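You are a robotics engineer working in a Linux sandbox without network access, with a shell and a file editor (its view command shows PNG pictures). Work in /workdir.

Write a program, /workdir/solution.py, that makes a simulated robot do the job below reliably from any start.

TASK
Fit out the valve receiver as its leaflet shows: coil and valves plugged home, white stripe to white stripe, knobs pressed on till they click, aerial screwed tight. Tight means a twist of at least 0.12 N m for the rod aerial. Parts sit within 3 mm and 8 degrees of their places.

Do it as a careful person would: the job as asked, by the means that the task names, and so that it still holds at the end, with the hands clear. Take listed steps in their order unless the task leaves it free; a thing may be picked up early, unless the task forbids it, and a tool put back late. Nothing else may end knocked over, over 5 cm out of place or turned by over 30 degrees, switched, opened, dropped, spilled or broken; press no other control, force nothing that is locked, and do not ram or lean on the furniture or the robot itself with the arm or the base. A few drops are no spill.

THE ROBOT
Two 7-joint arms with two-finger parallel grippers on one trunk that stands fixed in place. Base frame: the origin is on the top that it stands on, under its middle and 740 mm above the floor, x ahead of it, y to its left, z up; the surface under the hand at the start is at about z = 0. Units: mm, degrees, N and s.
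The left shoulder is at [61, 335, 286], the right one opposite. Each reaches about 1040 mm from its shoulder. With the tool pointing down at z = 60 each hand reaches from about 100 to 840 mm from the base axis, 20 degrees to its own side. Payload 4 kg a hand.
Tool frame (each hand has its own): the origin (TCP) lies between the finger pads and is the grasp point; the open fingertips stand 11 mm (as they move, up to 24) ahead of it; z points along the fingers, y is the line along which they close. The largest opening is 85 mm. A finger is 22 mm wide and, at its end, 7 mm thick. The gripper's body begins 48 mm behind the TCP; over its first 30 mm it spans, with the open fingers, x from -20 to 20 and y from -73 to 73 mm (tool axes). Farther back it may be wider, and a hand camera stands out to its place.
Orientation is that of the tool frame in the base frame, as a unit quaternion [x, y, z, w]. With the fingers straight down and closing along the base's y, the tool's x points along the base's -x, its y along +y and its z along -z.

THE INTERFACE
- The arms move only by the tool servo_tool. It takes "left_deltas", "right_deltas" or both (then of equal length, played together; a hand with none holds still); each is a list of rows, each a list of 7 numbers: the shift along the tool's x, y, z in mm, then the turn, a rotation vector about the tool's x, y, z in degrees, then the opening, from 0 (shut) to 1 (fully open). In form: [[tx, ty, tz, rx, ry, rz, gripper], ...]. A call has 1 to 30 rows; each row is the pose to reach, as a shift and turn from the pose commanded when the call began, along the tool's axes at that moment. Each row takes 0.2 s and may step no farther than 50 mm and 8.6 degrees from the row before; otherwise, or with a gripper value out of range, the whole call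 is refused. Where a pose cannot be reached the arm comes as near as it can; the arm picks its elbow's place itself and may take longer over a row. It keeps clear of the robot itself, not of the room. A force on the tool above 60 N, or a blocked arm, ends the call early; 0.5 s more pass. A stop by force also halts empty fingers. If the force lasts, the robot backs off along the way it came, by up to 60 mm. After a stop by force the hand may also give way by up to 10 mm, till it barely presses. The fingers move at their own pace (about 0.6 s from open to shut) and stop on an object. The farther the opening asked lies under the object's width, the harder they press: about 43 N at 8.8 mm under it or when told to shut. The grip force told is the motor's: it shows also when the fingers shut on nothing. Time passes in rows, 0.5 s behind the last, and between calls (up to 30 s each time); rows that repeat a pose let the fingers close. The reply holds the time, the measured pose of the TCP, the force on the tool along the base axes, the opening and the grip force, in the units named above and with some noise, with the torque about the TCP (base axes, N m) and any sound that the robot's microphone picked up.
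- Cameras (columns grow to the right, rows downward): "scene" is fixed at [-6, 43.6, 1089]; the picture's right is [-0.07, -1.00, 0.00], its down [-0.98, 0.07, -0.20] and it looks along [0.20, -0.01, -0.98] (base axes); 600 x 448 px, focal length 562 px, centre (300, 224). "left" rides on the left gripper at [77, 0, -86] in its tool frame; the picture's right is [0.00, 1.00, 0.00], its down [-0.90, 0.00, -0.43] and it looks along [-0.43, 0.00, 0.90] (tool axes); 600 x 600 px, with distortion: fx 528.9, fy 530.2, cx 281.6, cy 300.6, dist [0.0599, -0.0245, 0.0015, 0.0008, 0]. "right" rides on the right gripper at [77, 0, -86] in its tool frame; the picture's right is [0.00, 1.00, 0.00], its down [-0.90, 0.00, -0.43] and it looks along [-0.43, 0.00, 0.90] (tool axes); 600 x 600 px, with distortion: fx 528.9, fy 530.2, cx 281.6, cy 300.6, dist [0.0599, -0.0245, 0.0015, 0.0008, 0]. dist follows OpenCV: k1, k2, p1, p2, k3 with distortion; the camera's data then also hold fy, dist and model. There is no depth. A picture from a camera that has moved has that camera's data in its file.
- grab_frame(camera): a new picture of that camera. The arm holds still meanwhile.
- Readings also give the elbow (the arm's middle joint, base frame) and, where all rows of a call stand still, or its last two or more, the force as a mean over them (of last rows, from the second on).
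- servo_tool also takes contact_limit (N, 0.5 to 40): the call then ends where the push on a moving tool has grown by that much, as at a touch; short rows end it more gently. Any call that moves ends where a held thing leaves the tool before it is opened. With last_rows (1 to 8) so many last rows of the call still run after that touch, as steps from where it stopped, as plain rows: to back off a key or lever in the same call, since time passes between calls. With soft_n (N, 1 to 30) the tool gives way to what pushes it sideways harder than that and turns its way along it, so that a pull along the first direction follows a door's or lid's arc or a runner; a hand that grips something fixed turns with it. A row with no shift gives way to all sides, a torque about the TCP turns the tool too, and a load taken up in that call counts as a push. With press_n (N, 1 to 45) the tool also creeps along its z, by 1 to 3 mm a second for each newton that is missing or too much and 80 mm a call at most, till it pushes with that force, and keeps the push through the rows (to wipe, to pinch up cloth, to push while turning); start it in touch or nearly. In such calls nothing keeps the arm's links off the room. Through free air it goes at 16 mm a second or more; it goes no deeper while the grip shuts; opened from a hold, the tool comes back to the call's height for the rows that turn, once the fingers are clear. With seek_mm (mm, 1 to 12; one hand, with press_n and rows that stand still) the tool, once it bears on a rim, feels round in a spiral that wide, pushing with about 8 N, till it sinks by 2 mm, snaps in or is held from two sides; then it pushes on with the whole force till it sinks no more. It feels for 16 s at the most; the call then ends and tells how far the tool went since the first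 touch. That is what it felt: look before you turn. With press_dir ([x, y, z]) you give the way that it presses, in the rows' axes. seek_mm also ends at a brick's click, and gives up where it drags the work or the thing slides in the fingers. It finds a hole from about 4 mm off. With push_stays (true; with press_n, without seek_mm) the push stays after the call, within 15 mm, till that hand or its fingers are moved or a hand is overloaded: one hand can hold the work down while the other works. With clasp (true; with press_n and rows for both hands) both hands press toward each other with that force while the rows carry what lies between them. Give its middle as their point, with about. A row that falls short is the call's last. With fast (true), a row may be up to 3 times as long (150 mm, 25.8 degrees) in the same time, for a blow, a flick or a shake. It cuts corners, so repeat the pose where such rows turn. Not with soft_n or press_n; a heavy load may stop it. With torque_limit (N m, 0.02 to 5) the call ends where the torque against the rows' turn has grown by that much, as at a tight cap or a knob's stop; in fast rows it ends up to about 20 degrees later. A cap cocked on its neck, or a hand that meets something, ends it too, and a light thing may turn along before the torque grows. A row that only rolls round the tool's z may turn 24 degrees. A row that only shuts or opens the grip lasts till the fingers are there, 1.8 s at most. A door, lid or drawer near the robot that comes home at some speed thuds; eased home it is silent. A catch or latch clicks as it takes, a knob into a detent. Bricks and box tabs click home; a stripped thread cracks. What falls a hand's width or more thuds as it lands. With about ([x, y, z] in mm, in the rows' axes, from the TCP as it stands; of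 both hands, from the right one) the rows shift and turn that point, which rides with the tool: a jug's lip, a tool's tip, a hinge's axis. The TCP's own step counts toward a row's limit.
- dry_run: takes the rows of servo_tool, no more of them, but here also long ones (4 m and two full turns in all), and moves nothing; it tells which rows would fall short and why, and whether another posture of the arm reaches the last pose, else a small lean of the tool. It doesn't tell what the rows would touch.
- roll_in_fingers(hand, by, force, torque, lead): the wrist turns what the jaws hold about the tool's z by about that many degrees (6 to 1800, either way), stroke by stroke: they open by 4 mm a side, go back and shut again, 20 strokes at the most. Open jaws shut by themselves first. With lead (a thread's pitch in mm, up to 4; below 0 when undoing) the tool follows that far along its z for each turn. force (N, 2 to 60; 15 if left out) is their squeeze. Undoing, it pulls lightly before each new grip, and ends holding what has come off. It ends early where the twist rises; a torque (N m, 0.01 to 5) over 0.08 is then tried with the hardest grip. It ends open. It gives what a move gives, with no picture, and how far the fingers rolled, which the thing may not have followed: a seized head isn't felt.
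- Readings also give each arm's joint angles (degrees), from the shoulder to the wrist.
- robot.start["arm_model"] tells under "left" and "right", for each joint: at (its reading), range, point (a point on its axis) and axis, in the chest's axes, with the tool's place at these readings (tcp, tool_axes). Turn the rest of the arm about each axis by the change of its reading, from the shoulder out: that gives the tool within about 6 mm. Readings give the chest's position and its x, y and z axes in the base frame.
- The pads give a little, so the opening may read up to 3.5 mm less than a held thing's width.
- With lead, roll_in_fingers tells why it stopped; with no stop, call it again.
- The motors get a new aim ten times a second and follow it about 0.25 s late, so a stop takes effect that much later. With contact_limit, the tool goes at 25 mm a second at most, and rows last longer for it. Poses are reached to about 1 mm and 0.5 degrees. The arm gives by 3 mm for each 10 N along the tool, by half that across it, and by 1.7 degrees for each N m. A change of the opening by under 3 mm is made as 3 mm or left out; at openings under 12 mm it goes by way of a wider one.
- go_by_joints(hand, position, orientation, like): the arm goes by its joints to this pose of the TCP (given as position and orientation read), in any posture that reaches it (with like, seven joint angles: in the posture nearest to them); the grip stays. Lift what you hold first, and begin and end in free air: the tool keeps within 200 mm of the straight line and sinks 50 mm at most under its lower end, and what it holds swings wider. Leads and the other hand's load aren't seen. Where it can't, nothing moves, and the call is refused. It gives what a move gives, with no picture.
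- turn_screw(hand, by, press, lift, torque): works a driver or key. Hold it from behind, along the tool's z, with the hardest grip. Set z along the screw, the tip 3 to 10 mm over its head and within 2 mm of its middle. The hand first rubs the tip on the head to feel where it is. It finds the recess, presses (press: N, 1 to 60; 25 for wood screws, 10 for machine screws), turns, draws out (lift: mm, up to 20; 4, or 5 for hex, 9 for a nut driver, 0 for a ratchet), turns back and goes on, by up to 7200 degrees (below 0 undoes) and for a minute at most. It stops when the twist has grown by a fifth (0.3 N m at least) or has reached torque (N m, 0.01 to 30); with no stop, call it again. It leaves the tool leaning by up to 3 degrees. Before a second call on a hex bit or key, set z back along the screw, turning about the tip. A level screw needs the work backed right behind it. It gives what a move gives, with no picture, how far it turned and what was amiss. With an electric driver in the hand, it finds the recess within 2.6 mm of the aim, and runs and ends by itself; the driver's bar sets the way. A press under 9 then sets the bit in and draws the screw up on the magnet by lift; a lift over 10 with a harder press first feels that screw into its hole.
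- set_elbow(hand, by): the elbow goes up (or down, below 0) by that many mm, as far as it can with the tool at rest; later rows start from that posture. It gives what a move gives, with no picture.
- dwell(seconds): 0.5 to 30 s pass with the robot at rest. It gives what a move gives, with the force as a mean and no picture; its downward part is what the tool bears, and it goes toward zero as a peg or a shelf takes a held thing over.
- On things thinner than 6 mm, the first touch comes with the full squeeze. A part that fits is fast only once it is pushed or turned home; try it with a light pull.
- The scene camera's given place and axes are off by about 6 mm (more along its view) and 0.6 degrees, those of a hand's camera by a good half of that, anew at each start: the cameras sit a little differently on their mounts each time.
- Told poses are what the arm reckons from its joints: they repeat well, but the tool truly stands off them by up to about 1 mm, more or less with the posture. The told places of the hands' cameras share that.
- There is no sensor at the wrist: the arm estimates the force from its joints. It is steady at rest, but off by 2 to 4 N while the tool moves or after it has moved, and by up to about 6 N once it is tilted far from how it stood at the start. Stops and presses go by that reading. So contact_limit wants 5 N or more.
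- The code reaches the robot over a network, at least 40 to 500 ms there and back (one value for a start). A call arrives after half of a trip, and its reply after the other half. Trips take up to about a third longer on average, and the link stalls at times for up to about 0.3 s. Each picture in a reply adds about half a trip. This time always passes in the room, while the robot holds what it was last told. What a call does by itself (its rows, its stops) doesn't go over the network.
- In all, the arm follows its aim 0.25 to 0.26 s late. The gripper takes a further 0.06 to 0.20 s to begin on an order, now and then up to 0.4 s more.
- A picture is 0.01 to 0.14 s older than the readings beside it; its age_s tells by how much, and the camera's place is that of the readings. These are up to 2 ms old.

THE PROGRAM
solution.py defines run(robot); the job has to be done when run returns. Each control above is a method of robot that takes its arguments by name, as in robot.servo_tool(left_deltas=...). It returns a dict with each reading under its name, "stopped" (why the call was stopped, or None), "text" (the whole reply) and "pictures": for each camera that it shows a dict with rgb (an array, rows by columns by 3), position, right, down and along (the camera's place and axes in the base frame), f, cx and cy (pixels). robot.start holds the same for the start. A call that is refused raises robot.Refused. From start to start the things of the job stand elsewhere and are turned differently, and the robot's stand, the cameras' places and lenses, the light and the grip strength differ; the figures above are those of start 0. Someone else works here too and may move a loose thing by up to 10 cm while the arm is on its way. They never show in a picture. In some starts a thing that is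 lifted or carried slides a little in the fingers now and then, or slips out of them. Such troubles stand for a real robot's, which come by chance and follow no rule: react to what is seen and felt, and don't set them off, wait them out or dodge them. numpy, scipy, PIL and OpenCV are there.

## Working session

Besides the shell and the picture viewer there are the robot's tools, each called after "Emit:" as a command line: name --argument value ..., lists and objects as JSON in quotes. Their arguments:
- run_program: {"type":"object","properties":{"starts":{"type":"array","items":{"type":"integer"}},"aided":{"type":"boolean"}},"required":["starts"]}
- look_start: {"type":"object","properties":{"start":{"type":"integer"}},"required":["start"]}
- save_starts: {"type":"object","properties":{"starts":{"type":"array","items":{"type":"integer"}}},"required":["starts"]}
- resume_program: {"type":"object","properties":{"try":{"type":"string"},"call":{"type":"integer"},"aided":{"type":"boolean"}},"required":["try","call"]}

Start 0 reads:
t: 0.0
left_position: [387.3, 247.6, 373.2]
left_orientation: [0.0, 1.0, 0.0, 0.0]
left_force: [0.0, 0.0, 0.0]
left_ft_torque: [0.0, 0.0, 0.0]
left_grip_width: 85.2
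left_gripper_force: 0.1
left_joint angles: [5.7, 3.5, -8.8, 90.7, 0.5, 85.8, 165.5]
left_elbow: [85.0, 333.0, 705.9]
right_position: [358.1, -115.1, 358.9]
right_orientation: [0.0, 1.0, 0.0, 0.0]
right_force: [0.0, 0.0, 0.0]
right_ft_torque: [0.0, 0.0, 0.0]
right_grip_width: 85.2
right_gripper_force: 0.0
right_joint angles: [15.7, 8.8, -23.5, 88.2, 3.5, 83.7, 140.6]
right_elbow: [121.1, -318.9, 702.0]
chest position: [0.1, -0.1, 285.8]
chest axes: [[1.0, 0.0004, 0.0], [-0.0004, 1.0, 0.0], [0.0, 0.0, 1.0]]
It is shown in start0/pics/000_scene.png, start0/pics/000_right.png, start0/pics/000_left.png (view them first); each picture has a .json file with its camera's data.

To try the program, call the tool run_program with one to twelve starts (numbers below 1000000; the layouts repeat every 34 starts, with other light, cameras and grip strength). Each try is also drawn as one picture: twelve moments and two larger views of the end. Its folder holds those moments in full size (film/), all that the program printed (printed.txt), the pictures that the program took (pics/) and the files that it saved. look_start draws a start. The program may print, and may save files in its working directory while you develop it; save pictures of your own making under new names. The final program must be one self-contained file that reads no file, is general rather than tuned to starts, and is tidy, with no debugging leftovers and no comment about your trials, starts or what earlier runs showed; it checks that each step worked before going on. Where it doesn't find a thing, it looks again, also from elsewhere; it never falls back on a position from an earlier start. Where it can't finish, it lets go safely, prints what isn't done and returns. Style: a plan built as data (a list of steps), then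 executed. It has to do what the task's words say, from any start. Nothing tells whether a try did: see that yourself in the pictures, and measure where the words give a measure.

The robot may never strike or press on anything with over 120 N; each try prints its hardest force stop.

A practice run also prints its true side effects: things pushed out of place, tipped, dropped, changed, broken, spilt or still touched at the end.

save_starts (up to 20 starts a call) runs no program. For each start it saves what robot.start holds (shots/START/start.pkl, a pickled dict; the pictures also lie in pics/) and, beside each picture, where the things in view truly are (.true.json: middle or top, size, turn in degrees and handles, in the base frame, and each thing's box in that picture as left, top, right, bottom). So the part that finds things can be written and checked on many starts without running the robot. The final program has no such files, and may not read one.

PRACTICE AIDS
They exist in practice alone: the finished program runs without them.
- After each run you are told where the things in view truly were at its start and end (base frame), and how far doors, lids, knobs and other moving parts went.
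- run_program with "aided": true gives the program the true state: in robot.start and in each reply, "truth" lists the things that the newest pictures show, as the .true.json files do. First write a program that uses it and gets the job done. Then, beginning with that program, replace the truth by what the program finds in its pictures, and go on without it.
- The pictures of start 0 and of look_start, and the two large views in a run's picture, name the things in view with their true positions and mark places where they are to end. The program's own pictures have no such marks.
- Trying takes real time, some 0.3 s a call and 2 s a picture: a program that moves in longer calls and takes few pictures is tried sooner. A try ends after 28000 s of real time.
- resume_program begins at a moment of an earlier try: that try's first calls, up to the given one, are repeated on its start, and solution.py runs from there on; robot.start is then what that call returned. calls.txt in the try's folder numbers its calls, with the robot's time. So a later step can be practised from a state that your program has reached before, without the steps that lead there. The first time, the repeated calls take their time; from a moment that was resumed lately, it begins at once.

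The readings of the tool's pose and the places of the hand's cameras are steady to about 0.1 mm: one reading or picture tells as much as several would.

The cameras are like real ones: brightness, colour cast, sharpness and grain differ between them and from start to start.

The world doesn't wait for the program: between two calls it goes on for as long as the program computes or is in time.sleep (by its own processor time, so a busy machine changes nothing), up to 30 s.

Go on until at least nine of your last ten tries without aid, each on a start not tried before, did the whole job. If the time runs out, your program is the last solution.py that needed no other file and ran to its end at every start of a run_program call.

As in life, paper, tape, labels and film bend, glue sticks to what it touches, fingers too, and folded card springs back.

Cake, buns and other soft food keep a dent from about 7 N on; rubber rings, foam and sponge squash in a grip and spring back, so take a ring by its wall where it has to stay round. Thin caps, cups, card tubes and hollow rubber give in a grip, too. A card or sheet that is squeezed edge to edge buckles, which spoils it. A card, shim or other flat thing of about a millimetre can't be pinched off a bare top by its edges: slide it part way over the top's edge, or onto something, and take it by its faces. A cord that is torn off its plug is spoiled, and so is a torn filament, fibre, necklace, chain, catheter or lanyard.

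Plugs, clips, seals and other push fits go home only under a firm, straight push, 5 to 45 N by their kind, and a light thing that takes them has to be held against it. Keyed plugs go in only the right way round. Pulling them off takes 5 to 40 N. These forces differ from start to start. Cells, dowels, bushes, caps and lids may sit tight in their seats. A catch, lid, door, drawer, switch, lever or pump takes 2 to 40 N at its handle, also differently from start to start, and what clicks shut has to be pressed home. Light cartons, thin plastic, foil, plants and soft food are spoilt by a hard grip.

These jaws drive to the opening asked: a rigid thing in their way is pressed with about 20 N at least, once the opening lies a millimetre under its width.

```bash
cd /workdir; ls -laR . | head -50; cat start0/pics/*.json; nproc; python3 -c "import sys; print(sys.version)"; pip list 2>/dev/null
```

```text
.:
total 16
drwxr-xr-x  4 agent agent 4096 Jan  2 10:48 .
drwxr-xr-x 22 root  root  4096 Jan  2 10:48 ..
drwxr-xr-x  2 agent agent 4096 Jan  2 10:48 pics
drwxr-xr-x  3 agent agent 4096 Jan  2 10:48 start0

./pics:
total 8
drwxr-xr-x 2 agent agent 4096 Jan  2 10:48 .
drwxr-xr-x 4 agent agent 4096 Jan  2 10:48 ..

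./start0:
total 12
drwxr-xr-x 3 agent agent 4096 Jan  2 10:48 .
drwxr-xr-x 4 agent agent 4096 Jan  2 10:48 ..
drwxr-xr-x 2 agent agent 4096 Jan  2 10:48 pics

./start0/pics:
total 1292
drwxr-xr-x 2 agent agent   4096 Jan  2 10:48 .
drwxr-xr-x 3 agent agent   4096 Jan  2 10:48 ..
-rw-r--r-- 1 agent agent    268 Jan  1  1970 000_left.json
-rw-r--r-- 1 agent agent 410310 Jan  1  1970 000_left.png
-rw-r--r-- 1 agent agent    268 Jan  1  1970 000_right.json
-rw-r--r-- 1 agent agent 505474 Jan  1  1970 000_right.png
-rw-r--r-- 1 agent agent    195 Jan  1  1970 000_scene.json
-rw-r--r-- 1 agent agent 377717 Jan  1  1970 000_scene.png
{"position": [310.4, 246.9, 459.1], "right": [0.0006, 1.0, 0.0003], "down": [0.903, -0.0006, 0.4298], "along": [0.4298, 0.0001, -0.903], "f": 528.9, "cx": 281.6, "cy": 300.6, "fy": 530.2, "dist": [0.0599, -0.0245, 0.0015, 0.0008, 0], "model": "radial", "age_s": 0.044}{"position": [281.8, -114.5, 446.2], "right": [0.001, 1.0, 0.0011], "down": [0.903, -0.0014, 0.4296], "along": [0.4296, 0.0005, -0.903], "f": 528.9, "cx": 281.6, "cy": 300.6, "fy": 530.2, "dist": [0.0599, -0.0245, 0.0015, 0.0008, 0], "model": "radial", "age_s": 0.043}{"position": [-6.0, 43.6, 1089.0], "right": [-0.0702, -0.9975, 0.0], "down": [-0.9765, 0.0687, -0.2044], "along": [0.2039, -0.0143, -0.9789], "f": 562.5, "cx": 300.0, "cy": 224.0, "age_s": 0.093}2
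3.13.15 (main, Aug  5 2026, 12:25:43) [GCC 15.3.0]
```

View /workdir/start0/pics/000_scene.png

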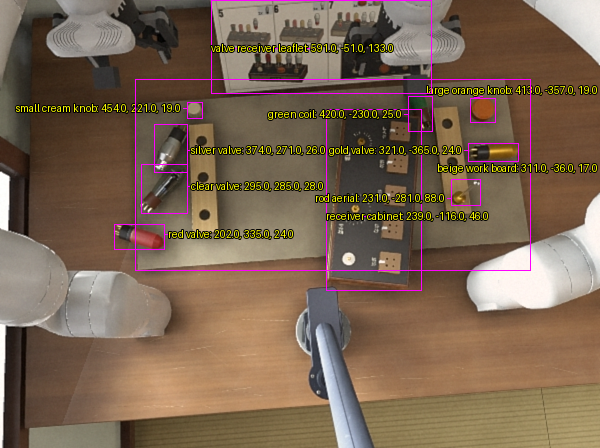

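View /workdir/start0/pics/000_right.png

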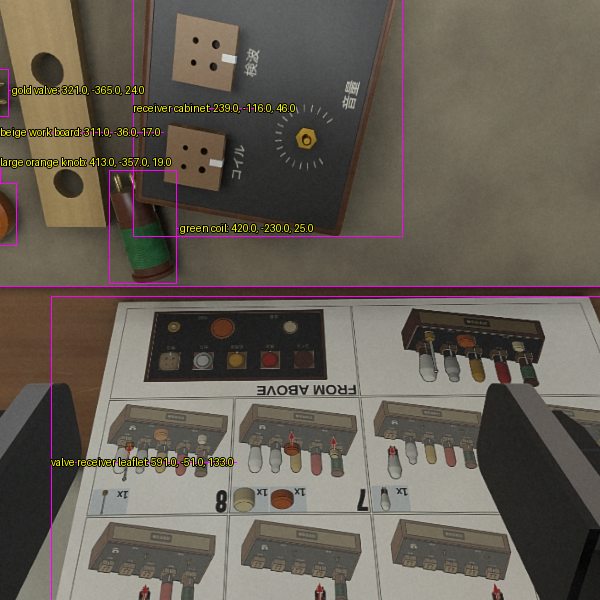

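View /workdir/start0/pics/000_left.png

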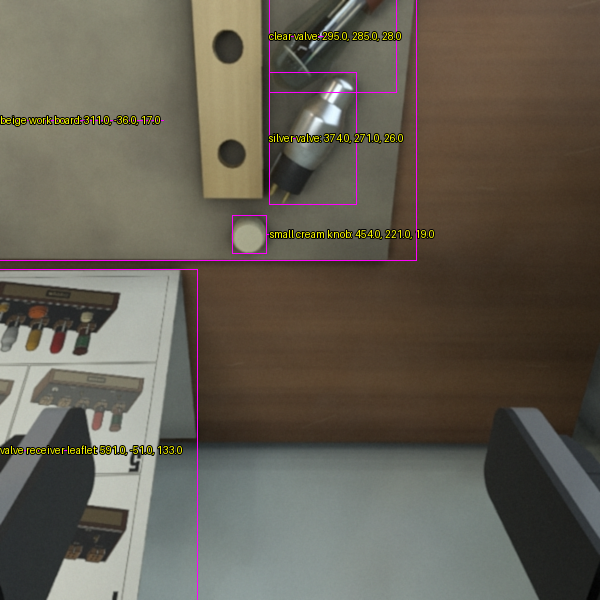

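Emit:
save_starts --starts '[0,1,2,3,4,5,6,7,8,9,10,11,12,13,14,15,16,17,18,19]'

```text
shots/0: start.pkl, pics/000_scene.true.json, pics/000_right.true.json, pics/000_left.true.json
shots/1: start.pkl, pics/000_scene.true.json, pics/000_right.true.json, pics/000_left.true.json
shots/2: start.pkl, pics/000_scene.true.json, pics/000_right.true.json, pics/000_left.true.json
shots/3: start.pkl, pics/000_scene.true.json, pics/000_right.true.json, pics/000_left.true.json
shots/4: start.pkl, pics/000_scene.true.json, pics/000_right.true.json, pics/000_left.true.json
shots/5: start.pkl, pics/000_scene.true.json, pics/000_right.true.json, pics/000_left.true.json
shots/6: start.pkl, pics/000_scene.true.json, pics/000_right.true.json, pics/000_left.true.json
shots/7: start.pkl, pics/000_scene.true.json, pics/000_right.true.json, pics/000_left.true.json
shots/8: start.pkl, pics/000_scene.true.json, pics/000_right.true.json, pics/000_left.true.json
shots/9: start.pkl, pics/000_scene.true.json, pics/000_right.true.json, pics/000_left.true.json
shots/10: start.pkl, pics/000_scene.true.json, pics/000_right.true.json, pics/000_left.true.json
shots/11: start.pkl, pics/000_scene.true.json, pics/000_right.true.json, pics/000_left.true.json
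shots/12: start.pkl, pics/000_scene.true.json, pics/000_right.true.json, pics/000_left.true.json
shots/13: start.pkl, pics/000_scene.true.json, pics/000_right.true.json, pics/000_left.true.json
shots/14: start.pkl, pics/000_scene.true.json, pics/000_right.true.json, pics/000_left.true.json
shots/15: start.pkl, pics/000_scene.true.json, pics/000_right.true.json, pics/000_left.true.json
shots/16: start.pkl, pics/000_scene.true.json, pics/000_right.true.json, pics/000_left.true.json
shots/17: start.pkl, pics/000_scene.true.json, pics/000_right.true.json, pics/000_left.true.json
shots/18: start.pkl, pics/000_scene.true.json, pics/000_right.true.json, pics/000_left.true.json
shots/19: start.pkl, pics/000_scene.true.json, pics/000_right.true.json, pics/000_left.true.json
```

Emit:
look_start --start 1

```text
t: 0.0
left_position: [434.3, 327.5, 360.3]
left_orientation: [-0.001, 1.0, 0.0, 0.001]
left_force: [0.0, 0.0, 0.0]
left_ft_torque: [0.0, 0.0, 0.0]
left_grip_width: 85.1
left_gripper_force: 0.0
left_joint angles: [-53.0, 35.1, -94.5, 86.0, 35.2, 95.8, 141.5]
left_elbow: [193.1, 526.1, 634.0]
right_position: [452.8, -79.8, 337.4]
right_orientation: [-0.001, 1.0, 0.0, 0.001]
right_force: [0.0, 0.0, 0.0]
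right_ft_torque: [0.0, 0.0, 0.0]
right_grip_width: 85.1
right_gripper_force: 0.1
right_joint angles: [21.3, 22.4, -17.3, 73.9, 6.6, 84.6, 142.1]
right_elbow: [210.0, -278.0, 676.1]
chest position: [0.1, -0.2, 285.8]
chest axes: [[1.0, 0.0, 0.0], [0.0, 1.0, 0.0], [0.0, 0.0, 1.0]]
pictures: runs/002_start1/pics/000_scene.png, runs/002_start1/pics/000_right.png, runs/002_start1/pics/000_left.png
```

```bash
cd /workdir; ls shots/0 shots/0/pics; for c in scene right left; do python3 -m json.tool --compact shots/0/pics/000_$c.true.json; echo; done; python3 -c "
import pickle
d=pickle.load(open('shots/0/start.pkl','rb'))
for k,v in d.items():
    if k=='pictures':
        for c,p in v.items(): print(c,{a:(b if a!='rgb' else b.shape) for a,b in p.items()})
    else: print(k,repr(v))
"; python3 -c "
import cv2,scipy,numpy,PIL;print(cv2.__version__,scipy.__version__,numpy.__version__,PIL.__version__)"; python3 -c "import matplotlib" ; python3 -c "import torch"; python3 -c "import sklearn"; free -g; which gcc g++ cc
```

```text
shots/0:
pics
start.pkl

shots/0/pics:
000_left.json
000_left.png
000_left.true.json
000_right.json
000_right.png
000_right.true.json
000_scene.json
000_scene.png
000_scene.true.json
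{"time_s":0.0,"things":[{"name":"receiver cabinet","centre":[239.0,-116.0,46.0],"size":[330.0,150.0,79.0],"yaw":170.0,"tilt":1,"foot_top_z":[4.0,89.0],"box":[326,109,421,290]},{"name":"green coil","centre":[420.0,-230.0,25.0],"size":[36.0,36.0,85.0],"yaw":116.0,"tilt":88,"foot_top_z":[3.0,48.0],"box":[408,96,432,131]},{"name":"red valve","centre":[202.0,335.0,24.0],"size":[30.0,30.0,96.0],"yaw":-22.0,"tilt":90,"foot_top_z":[5.0,43.0],"box":[114,224,164,249]},{"name":"gold valve","centre":[321.0,-365.0,24.0],"size":[30.0,30.0,96.0],"yaw":-178.0,"tilt":90,"foot_top_z":[7.0,41.0],"box":[468,143,518,161]},{"name":"silver valve","centre":[374.0,271.0,26.0],"size":[36.0,36.0,106.0],"yaw":-101.0,"tilt":87,"foot_top_z":[3.0,49.0],"box":[154,124,187,172]},{"name":"clear valve","centre":[295.0,285.0,28.0],"size":[42.0,42.0,114.0],"yaw":54.0,"tilt":85,"foot_top_z":[-6.0,61.0],"box":[141,164,187,213]},{"name":"small cream knob","centre":[454.0,221.0,19.0],"size":[28.0,28.0,20.0],"yaw":24.0,"tilt":0,"foot_top_z":[9.0,29.0],"box":[187,102,202,118]},{"name":"large orange knob","centre":[413.0,-357.0,19.0],"size":[46.0,46.0,20.0],"yaw":14.0,"tilt":0,"foot_top_z":[9.0,29.0],"box":[470,98,495,122]},{"name":"rod aerial","centre":[231.0,-281.0,88.0],"size":[24.0,24.0,125.0],"yaw":90.0,"tilt":0,"foot_top_z":[25.0,150.0],"box":[451,179,480,205]},{"name":"valve receiver leaflet","centre":[591.0,-51.0,133.0],"size":[420.0,193.0,265.0],"yaw":-89.0,"tilt":0,"foot_top_z":[0.0,265.0],"box":[211,0,431,93]},{"name":"beige work board","centre":[311.0,-36.0,17.0],"size":[760.0,340.0,33.0],"yaw":-90.0,"tilt":0,"foot_top_z":[0.0,33.0],"box":[135,79,530,270]}]}

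{"time_s":0.0,"things":[{"name":"receiver cabinet","centre":[239.0,-116.0,46.0],"size":[330.0,150.0,79.0],"yaw":170.0,"tilt":1,"foot_top_z":[4.0,89.0],"box":[133,-22,402,236]},{"name":"green coil","centre":[420.0,-230.0,25.0],"size":[36.0,36.0,85.0],"yaw":116.0,"tilt":88,"foot_top_z":[3.0,48.0],"box":[109,170,176,283]},{"name":"red valve","centre":[202.0,335.0,24.0],"size":[30.0,30.0,96.0],"yaw":-22.0,"tilt":90,"foot_top_z":[5.0,43.0]},{"name":"gold valve","centre":[321.0,-365.0,24.0],"size":[30.0,30.0,96.0],"yaw":-178.0,"tilt":90,"foot_top_z":[7.0,41.0],"box":[-41,69,8,116]},{"name":"silver valve","centre":[374.0,271.0,26.0],"size":[36.0,36.0,106.0],"yaw":-101.0,"tilt":87,"foot_top_z":[3.0,49.0]},{"name":"clear valve","centre":[295.0,285.0,28.0],"size":[42.0,42.0,114.0],"yaw":54.0,"tilt":85,"foot_top_z":[-6.0,61.0]},{"name":"small cream knob","centre":[454.0,221.0,19.0],"size":[28.0,28.0,20.0],"yaw":24.0,"tilt":0,"foot_top_z":[9.0,29.0]},{"name":"large orange knob","centre":[413.0,-357.0,19.0],"size":[46.0,46.0,20.0],"yaw":14.0,"tilt":0,"foot_top_z":[9.0,29.0],"box":[-40,183,16,245]},{"name":"rod aerial","centre":[231.0,-281.0,88.0],"size":[24.0,24.0,125.0],"yaw":90.0,"tilt":0,"foot_top_z":[25.0,150.0]},{"name":"valve receiver leaflet","centre":[591.0,-51.0,133.0],"size":[420.0,193.0,265.0],"yaw":-89.0,"tilt":0,"foot_top_z":[0.0,265.0],"box":[51,296,608,628]},{"name":"beige work board","centre":[311.0,-36.0,17.0],"size":[760.0,340.0,33.0],"yaw":-90.0,"tilt":0,"foot_top_z":[0.0,33.0],"box":[-43,-25,607,286]}]}

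{"time_s":0.0,"things":[{"name":"receiver cabinet","centre":[239.0,-116.0,46.0],"size":[330.0,150.0,79.0],"yaw":170.0,"tilt":1,"foot_top_z":[4.0,89.0]},{"name":"green coil","centre":[420.0,-230.0,25.0],"size":[36.0,36.0,85.0],"yaw":116.0,"tilt":88,"foot_top_z":[3.0,48.0]},{"name":"red valve","centre":[202.0,335.0,24.0],"size":[30.0,30.0,96.0],"yaw":-22.0,"tilt":90,"foot_top_z":[5.0,43.0]},{"name":"gold valve","centre":[321.0,-365.0,24.0],"size":[30.0,30.0,96.0],"yaw":-178.0,"tilt":90,"foot_top_z":[7.0,41.0]},{"name":"silver valve","centre":[374.0,271.0,26.0],"size":[36.0,36.0,106.0],"yaw":-101.0,"tilt":87,"foot_top_z":[3.0,49.0],"box":[269,72,356,204]},{"name":"clear valve","centre":[295.0,285.0,28.0],"size":[42.0,42.0,114.0],"yaw":54.0,"tilt":85,"foot_top_z":[-6.0,61.0],"box":[269,-22,396,92]},{"name":"small cream knob","centre":[454.0,221.0,19.0],"size":[28.0,28.0,20.0],"yaw":24.0,"tilt":0,"foot_top_z":[9.0,29.0],"box":[232,215,266,253]},{"name":"large orange knob","centre":[413.0,-357.0,19.0],"size":[46.0,46.0,20.0],"yaw":14.0,"tilt":0,"foot_top_z":[9.0,29.0]},{"name":"rod aerial","centre":[231.0,-281.0,88.0],"size":[24.0,24.0,125.0],"yaw":90.0,"tilt":0,"foot_top_z":[25.0,150.0]},{"name":"valve receiver leaflet","centre":[591.0,-51.0,133.0],"size":[420.0,193.0,265.0],"yaw":-89.0,"tilt":0,"foot_top_z":[0.0,265.0],"box":[-44,269,197,628]},{"name":"beige work board","centre":[311.0,-36.0,17.0],"size":[760.0,340.0,33.0],"yaw":-90.0,"tilt":0,"foot_top_z":[0.0,33.0],"box":[-43,-24,416,260]}]}

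stopped None
text 't: 0.0\nleft_position: [387.3, 247.6, 373.2]\nleft_orientation: [0.0, 1.0, 0.0, 0.0]\nleft_force: [0.0, 0.0, 0.0]\nleft_ft_torque: [0.0, 0.0, 0.0]\nleft_grip_width: 85.2\nleft_gripper_force: 0.1\nleft_joint angles: [5.7, 3.5, -8.8, 90.7, 0.5, 85.8, 165.5]\nleft_elbow: [85.0, 333.0, 705.9]\nright_position: [358.1, -115.1, 358.9]\nright_orientation: [0.0, 1.0, 0.0, 0.0]\nright_force: [0.0, 0.0, 0.0]\nright_ft_torque: [0.0, 0.0, 0.0]\nright_grip_width: 85.2\nright_gripper_force: 0.0\nright_joint angles: [15.7, 8.8, -23.5, 88.2, 3.5, 83.7, 140.6]\nright_elbow: [121.1, -318.9, 702.0]\nchest position: [0.1, -0.1, 285.8]\nchest axes: [[1.0, 0.0004, 0.0], [-0.0004, 1.0, 0.0], [0.0, 0.0, 1.0]]'
t 0.0
left_position [387.3, 247.6, 373.2]
left_orientation [0.0, 1.0, 0.0, 0.0]
left_force [0.0, 0.0, 0.0]
left_ft_torque [0.0, 0.0, 0.0]
left_grip_width 85.2
left_gripper_force 0.1
left_joint angles [5.7, 3.5, -8.8, 90.7, 0.5, 85.8, 165.5]
left_elbow [85.0, 333.0, 705.9]
right_position [358.1, -115.1, 358.9]
right_orientation [0.0, 1.0, 0.0, 0.0]
right_force [0.0, 0.0, 0.0]
right_ft_torque [0.0, 0.0, 0.0]
right_grip_width 85.2
right_gripper_force 0.0
right_joint angles [15.7, 8.8, -23.5, 88.2, 3.5, 83.7, 140.6]
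right_elbow [121.1, -318.9, 702.0]
chest position [0.1, -0.1, 285.8]
chest axes [[1.0, 0.0004, 0.0], [-0.0004, 1.0, 0.0], [0.0, 0.0, 1.0]]
scene {'position': array([  -6. ,   43.6, 1089. ]), 'right': array([-0.0702, -0.9975,  0.    ]), 'down': array([-0.9765,  0.0687, -0.2044]), 'along': array([ 0.2039, -0.0143, -0.9789]), 'f': 562.5, 'cx': 300.0, 'cy': 224.0, 'age_s': 0.093, 'rgb': (448, 600, 3)}
right {'position': array([ 281.8, -114.5,  446.2]), 'right': array([0.001 , 1.    , 0.0011]), 'down': array([ 0.903 , -0.0014,  0.4296]), 'along': array([ 4.296e-01,  5.000e-04, -9.030e-01]), 'f': 528.9, 'cx': 281.6, 'cy': 300.6, 'fy': 530.2, 'dist': array([ 0.0599, -0.0245,  0.0015,  0.0008,  0.    ]), 'model': 'radial', 'age_s': 0.043, 'rgb': (600, 600, 3)}
left {'position': array([310.4, 246.9, 459.1]), 'right': array([6.e-04, 1.e+00, 3.e-04]), 'down': array([ 9.030e-01, -6.000e-04,  4.298e-01]), 'along': array([ 4.298e-01,  1.000e-04, -9.030e-01]), 'f': 528.9, 'cx': 281.6, 'cy': 300.6, 'fy': 530.2, 'dist': array([ 0.0599, -0.0245,  0.0015,  0.0008,  0.    ]), 'model': 'radial', 'age_s': 0.044, 'rgb': (600, 600, 3)}
arm_model {'left': {'at': [5.68, 3.55, -8.84, 90.73, 0.53, 85.76, 165.46], 'range': [[-175.0, 175.0], [-126.0, 126.0], [-175.0, 175.0], [2.0, 145.0], [-175.0, 175.0], [-117.0, 117.0], [-175.0, 175.0]], 'point': [[60.0, 330.0, -128.3], [60.5, 335.3, 0.0], [74.1, 340.4, 210.0], [85.5, 332.9, 420.0], [285.1, 274.6, 404.7], [387.3, 247.9, 396.9], [387.2, 247.7, 229.4]], 'axis': [[0.0, 0.0, -1.0], [0.099, 0.9951, 0.0], [0.0616, -0.0061, 0.9981], [0.2504, 0.9681, -0.0095], [0.9653, -0.2504, -0.0739], [0.2511, 0.968, -0.0003], [-0.0001, -0.0002, -1.0]], 'slides': [False, False, False, False, False, False, False], 'tcp': [387.2, 247.6, 87.4], 'tool_axes': [[-1.0, -0.0001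, 0.0001], [-0.0001, 1.0, -0.0002], [-0.0001, -0.0002, -1.0]]}, 'right': {'at': [15.72, 8.77, -23.55, 88.2, 3.49, 83.74, 140.58], 'range': [[-175.0, 175.0], [-126.0, 126.0], [-175.0, 175.0], [2.0, 145.0], [-175.0, 175.0], [-117.0, 117.0], [-175.0, 175.0]], 'point': [[60.0, -330.0, -128.3], [61.5, -335.2, 0.0], [94.1, -332.6, 208.0], [120.9, -319.0, 416.3], [277.0, -182.5, 394.0], [358.3, -115.5, 382.5], [358.2, -115.3, 215.0]], 'axis': [[0.0, 0.0, 1.0], [-0.2709, 0.9626, 0.0], [-0.1468, -0.0413, -0.9883], [-0.6284, 0.7755, 0.0609], [-0.7681, -0.631, 0.1087], [-0.6347, 0.7727, 0.0004], [0.0, -0.0005, 1.0]], 'slides': [False, False, False, False, False, False, False], 'tcp': [358.2, -115.3, 73.0], 'tool_axes': [[-1.0, 0.0003, 0.0], [0.0003, 1.0, 0.0005], [0.0, 0.0005, -1.0]]}}
4.12.0 1.16.1 2.3.5 12.3.0
               total        used        free      shared  buff/cache   available
Mem:               3           0           3           0           0           3
Swap:              0           0           0Traceback (most recent call last):
  File "<string>", line 1, in <module>
    import matplotlib
ModuleNotFoundError: No module named 'matplotlib'
Traceback (most recent call last):
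  File "<string>", line 1, in <module>
    import torch
ModuleNotFoundError: No module named 'torch'
Traceback (most recent call last):
  File "<string>", line 1, in <module>
    import sklearn
ModuleNotFoundError: No module named 'sklearn'
which: no gcc in (/usr/local/sbin:/usr/local/bin:/usr/sbin:/usr/bin:/sbin:/bin)
which: no g++ in (/usr/local/sbin:/usr/local/bin:/usr/sbin:/usr/bin:/sbin:/bin)
which: no cc in (/usr/local/sbin:/usr/local/bin:/usr/sbin:/usr/bin:/sbin:/bin)
```

Emit:
save_starts --starts '[20,21,22,23,24,25,26,27,28,29,30,31,32,33]'

```text
shots/20: start.pkl, pics/000_scene.true.json, pics/000_right.true.json, pics/000_left.true.json
shots/21: start.pkl, pics/000_scene.true.json, pics/000_right.true.json, pics/000_left.true.json
shots/22: start.pkl, pics/000_scene.true.json, pics/000_right.true.json, pics/000_left.true.json
shots/23: start.pkl, pics/000_scene.true.json, pics/000_right.true.json, pics/000_left.true.json
shots/24: start.pkl, pics/000_scene.true.json, pics/000_right.true.json, pics/000_left.true.json
shots/25: start.pkl, pics/000_scene.true.json, pics/000_right.true.json, pics/000_left.true.json
shots/26: start.pkl, pics/000_scene.true.json, pics/000_right.true.json, pics/000_left.true.json
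shots/27: start.pkl, pics/000_scene.true.json, pics/000_right.true.json, pics/000_left.true.json
shots/28: start.pkl, pics/000_scene.true.json, pics/000_right.true.json, pics/000_left.true.json
shots/29: start.pkl, pics/000_scene.true.json, pics/000_right.true.json, pics/000_left.true.json
shots/30: start.pkl, pics/000_scene.true.json, pics/000_right.true.json, pics/000_left.true.json
shots/31: start.pkl, pics/000_scene.true.json, pics/000_right.true.json, pics/000_left.true.json
shots/32: start.pkl, pics/000_scene.true.json, pics/000_right.true.json, pics/000_left.true.json
shots/33: start.pkl, pics/000_scene.true.json, pics/000_right.true.json, pics/000_left.true.json
```

```bash
cd /workdir; mkdir -p tmp; cat > tmp/mont.py <<'E'
import cv2,sys,numpy as np
def mont(ims,cols,out):
    h=max(i.shape[0] for i in ims); w=max(i.shape[1] for i in ims)
    rows=(len(ims)+cols-1)//cols
    M=np.zeros((rows*h,cols*w,3),np.uint8)
    for k,i in enumerate(ims):
        M[k//cols*h:k//cols*h+i.shape[0],k%cols*w:k%cols*w+i.shape[1]]=i
    cv2.imwrite(out,M)
if __name__=='__main__':
    out=sys.argv[1]; cols=int(sys.argv[2])
    mont([cv2.imread(f) for f in sys.argv[3:]],cols,out)
E
python3 - <<'E'
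import sys; sys.path.insert(0,'tmp')
from mont import *
for a in range(3):
    ims=[]
    for s in range(a*12,min(34,a*12+12)):
        i=cv2.imread(f'shots/{s}/pics/000_scene.png')[:340].copy()
        cv2.putText(i,str(s),(5,25),0,0.9,(0,255,255),2)
        ims.append(i)
    mont(ims,3,f'tmp/m{a}.png')
import json
for s in range(34):
    t=json.load(open(f'shots/{s}/pics/000_scene.true.json'))['things']
    print(s)
    for x in t: print('   ',x['name'],x['centre'],x['size'],x['yaw'],x['tilt']) if s<4 else None
E
```

```text
0
    receiver cabinet [239.0, -116.0, 46.0] [330.0, 150.0, 79.0] 170.0 1
    green coil [420.0, -230.0, 25.0] [36.0, 36.0, 85.0] 116.0 88
    red valve [202.0, 335.0, 24.0] [30.0, 30.0, 96.0] -22.0 90
    gold valve [321.0, -365.0, 24.0] [30.0, 30.0, 96.0] -178.0 90
    silver valve [374.0, 271.0, 26.0] [36.0, 36.0, 106.0] -101.0 87
    clear valve [295.0, 285.0, 28.0] [42.0, 42.0, 114.0] 54.0 85
    small cream knob [454.0, 221.0, 19.0] [28.0, 28.0, 20.0] 24.0 0
    large orange knob [413.0, -357.0, 19.0] [46.0, 46.0, 20.0] 14.0 0
    rod aerial [231.0, -281.0, 88.0] [24.0, 24.0, 125.0] 90.0 0
    valve receiver leaflet [591.0, -51.0, 133.0] [420.0, 193.0, 265.0] -89.0 0
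    beige work board [311.0, -36.0, 17.0] [760.0, 340.0, 33.0] -90.0 0
1
    receiver cabinet [294.0, 42.0, 49.0] [330.0, 150.0, 79.0] 88.0 0
    green coil [378.0, -382.0, 22.0] [36.0, 36.0, 85.0] -165.0 96
    red valve [153.0, -45.0, 24.0] [30.0, 30.0, 96.0] 12.0 90
    gold valve [323.0, -307.0, 24.0] [30.0, 30.0, 96.0] 32.0 90
    silver valve [275.0, 366.0, 26.0] [36.0, 36.0, 106.0] -157.0 87
    clear valve [378.0, 309.0, 28.0] [42.0, 42.0, 114.0] -73.0 85
    small cream knob [433.0, 201.0, 19.0] [28.0, 28.0, 20.0] 28.0 0
    large orange knob [425.0, -280.0, 19.0] [46.0, 46.0, 20.0] -3.0 0
    rod aerial [231.0, -231.0, 88.0] [24.0, 24.0, 125.0] 90.0 0
    valve receiver leaflet [588.0, -35.0, 133.0] [420.0, 193.0, 265.0] -90.0 0
    beige work board [311.0, 14.0, 17.0] [760.0, 340.0, 33.0] -90.0 0
2
    receiver cabinet [273.0, -54.0, 46.0] [330.0, 150.0, 79.0] 3.0 1
    green coil [315.0, -384.0, 25.0] [36.0, 36.0, 85.0] -85.0 87
    red valve [230.0, 121.0, 24.0] [30.0, 30.0, 96.0] 60.0 90
    gold valve [386.0, -424.0, 24.0] [30.0, 30.0, 96.0] -170.0 90
    silver valve [397.0, 268.0, 26.0] [36.0, 36.0, 106.0] 112.0 87
    clear valve [500.0, 91.0, 27.0] [42.0, 42.0, 114.0] -61.0 85
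    small cream knob [295.0, 232.0, 19.0] [28.0, 28.0, 20.0] -56.0 0
    large orange knob [506.0, -361.0, 19.0] [46.0, 46.0, 20.0] -128.0 0
    rod aerial [281.0, -331.0, 88.0] [24.0, 24.0, 125.0] 90.0 0
    valve receiver leaflet [637.0, -100.0, 133.0] [420.0, 193.0, 265.0] -90.0 0
    beige work board [361.0, -86.0, 17.0] [760.0, 340.0, 33.0] -90.0 0
3
    receiver cabinet [266.0, 64.0, 46.0] [330.0, 150.0, 79.0] 13.0 1
    green coil [507.0, -241.0, 25.0] [36.0, 36.0, 85.0] -22.0 87
    red valve [193.0, 272.0, 24.0] [30.0, 30.0, 96.0] -23.0 90
    gold valve [445.0, -314.0, 24.0] [30.0, 30.0, 96.0] -114.0 90
    silver valve [484.0, 96.0, 26.0] [36.0, 36.0, 106.0] 109.0 87
    clear valve [447.0, 356.0, 28.0] [42.0, 42.0, 114.0] 70.0 85
    small cream knob [371.0, 315.0, 19.0] [28.0, 28.0, 20.0] -166.0 0
    large orange knob [474.0, -94.0, 19.0] [46.0, 46.0, 20.0] -168.0 0
    rod aerial [281.0, -231.0, 88.0] [24.0, 24.0, 125.0] 90.0 0
    beige work board [361.0, 14.0, 17.0] [760.0, 340.0, 33.0] -90.0 0
    valve receiver leaflet [647.0, 27.0, 133.0] [420.0, 193.0, 265.0] -90.0 0
4
5
6
7
8
9
10
11
12
13
14
15
16
17
18
19
20
21
22
23
24
25
26
27
28
29
30
31
32
33
```

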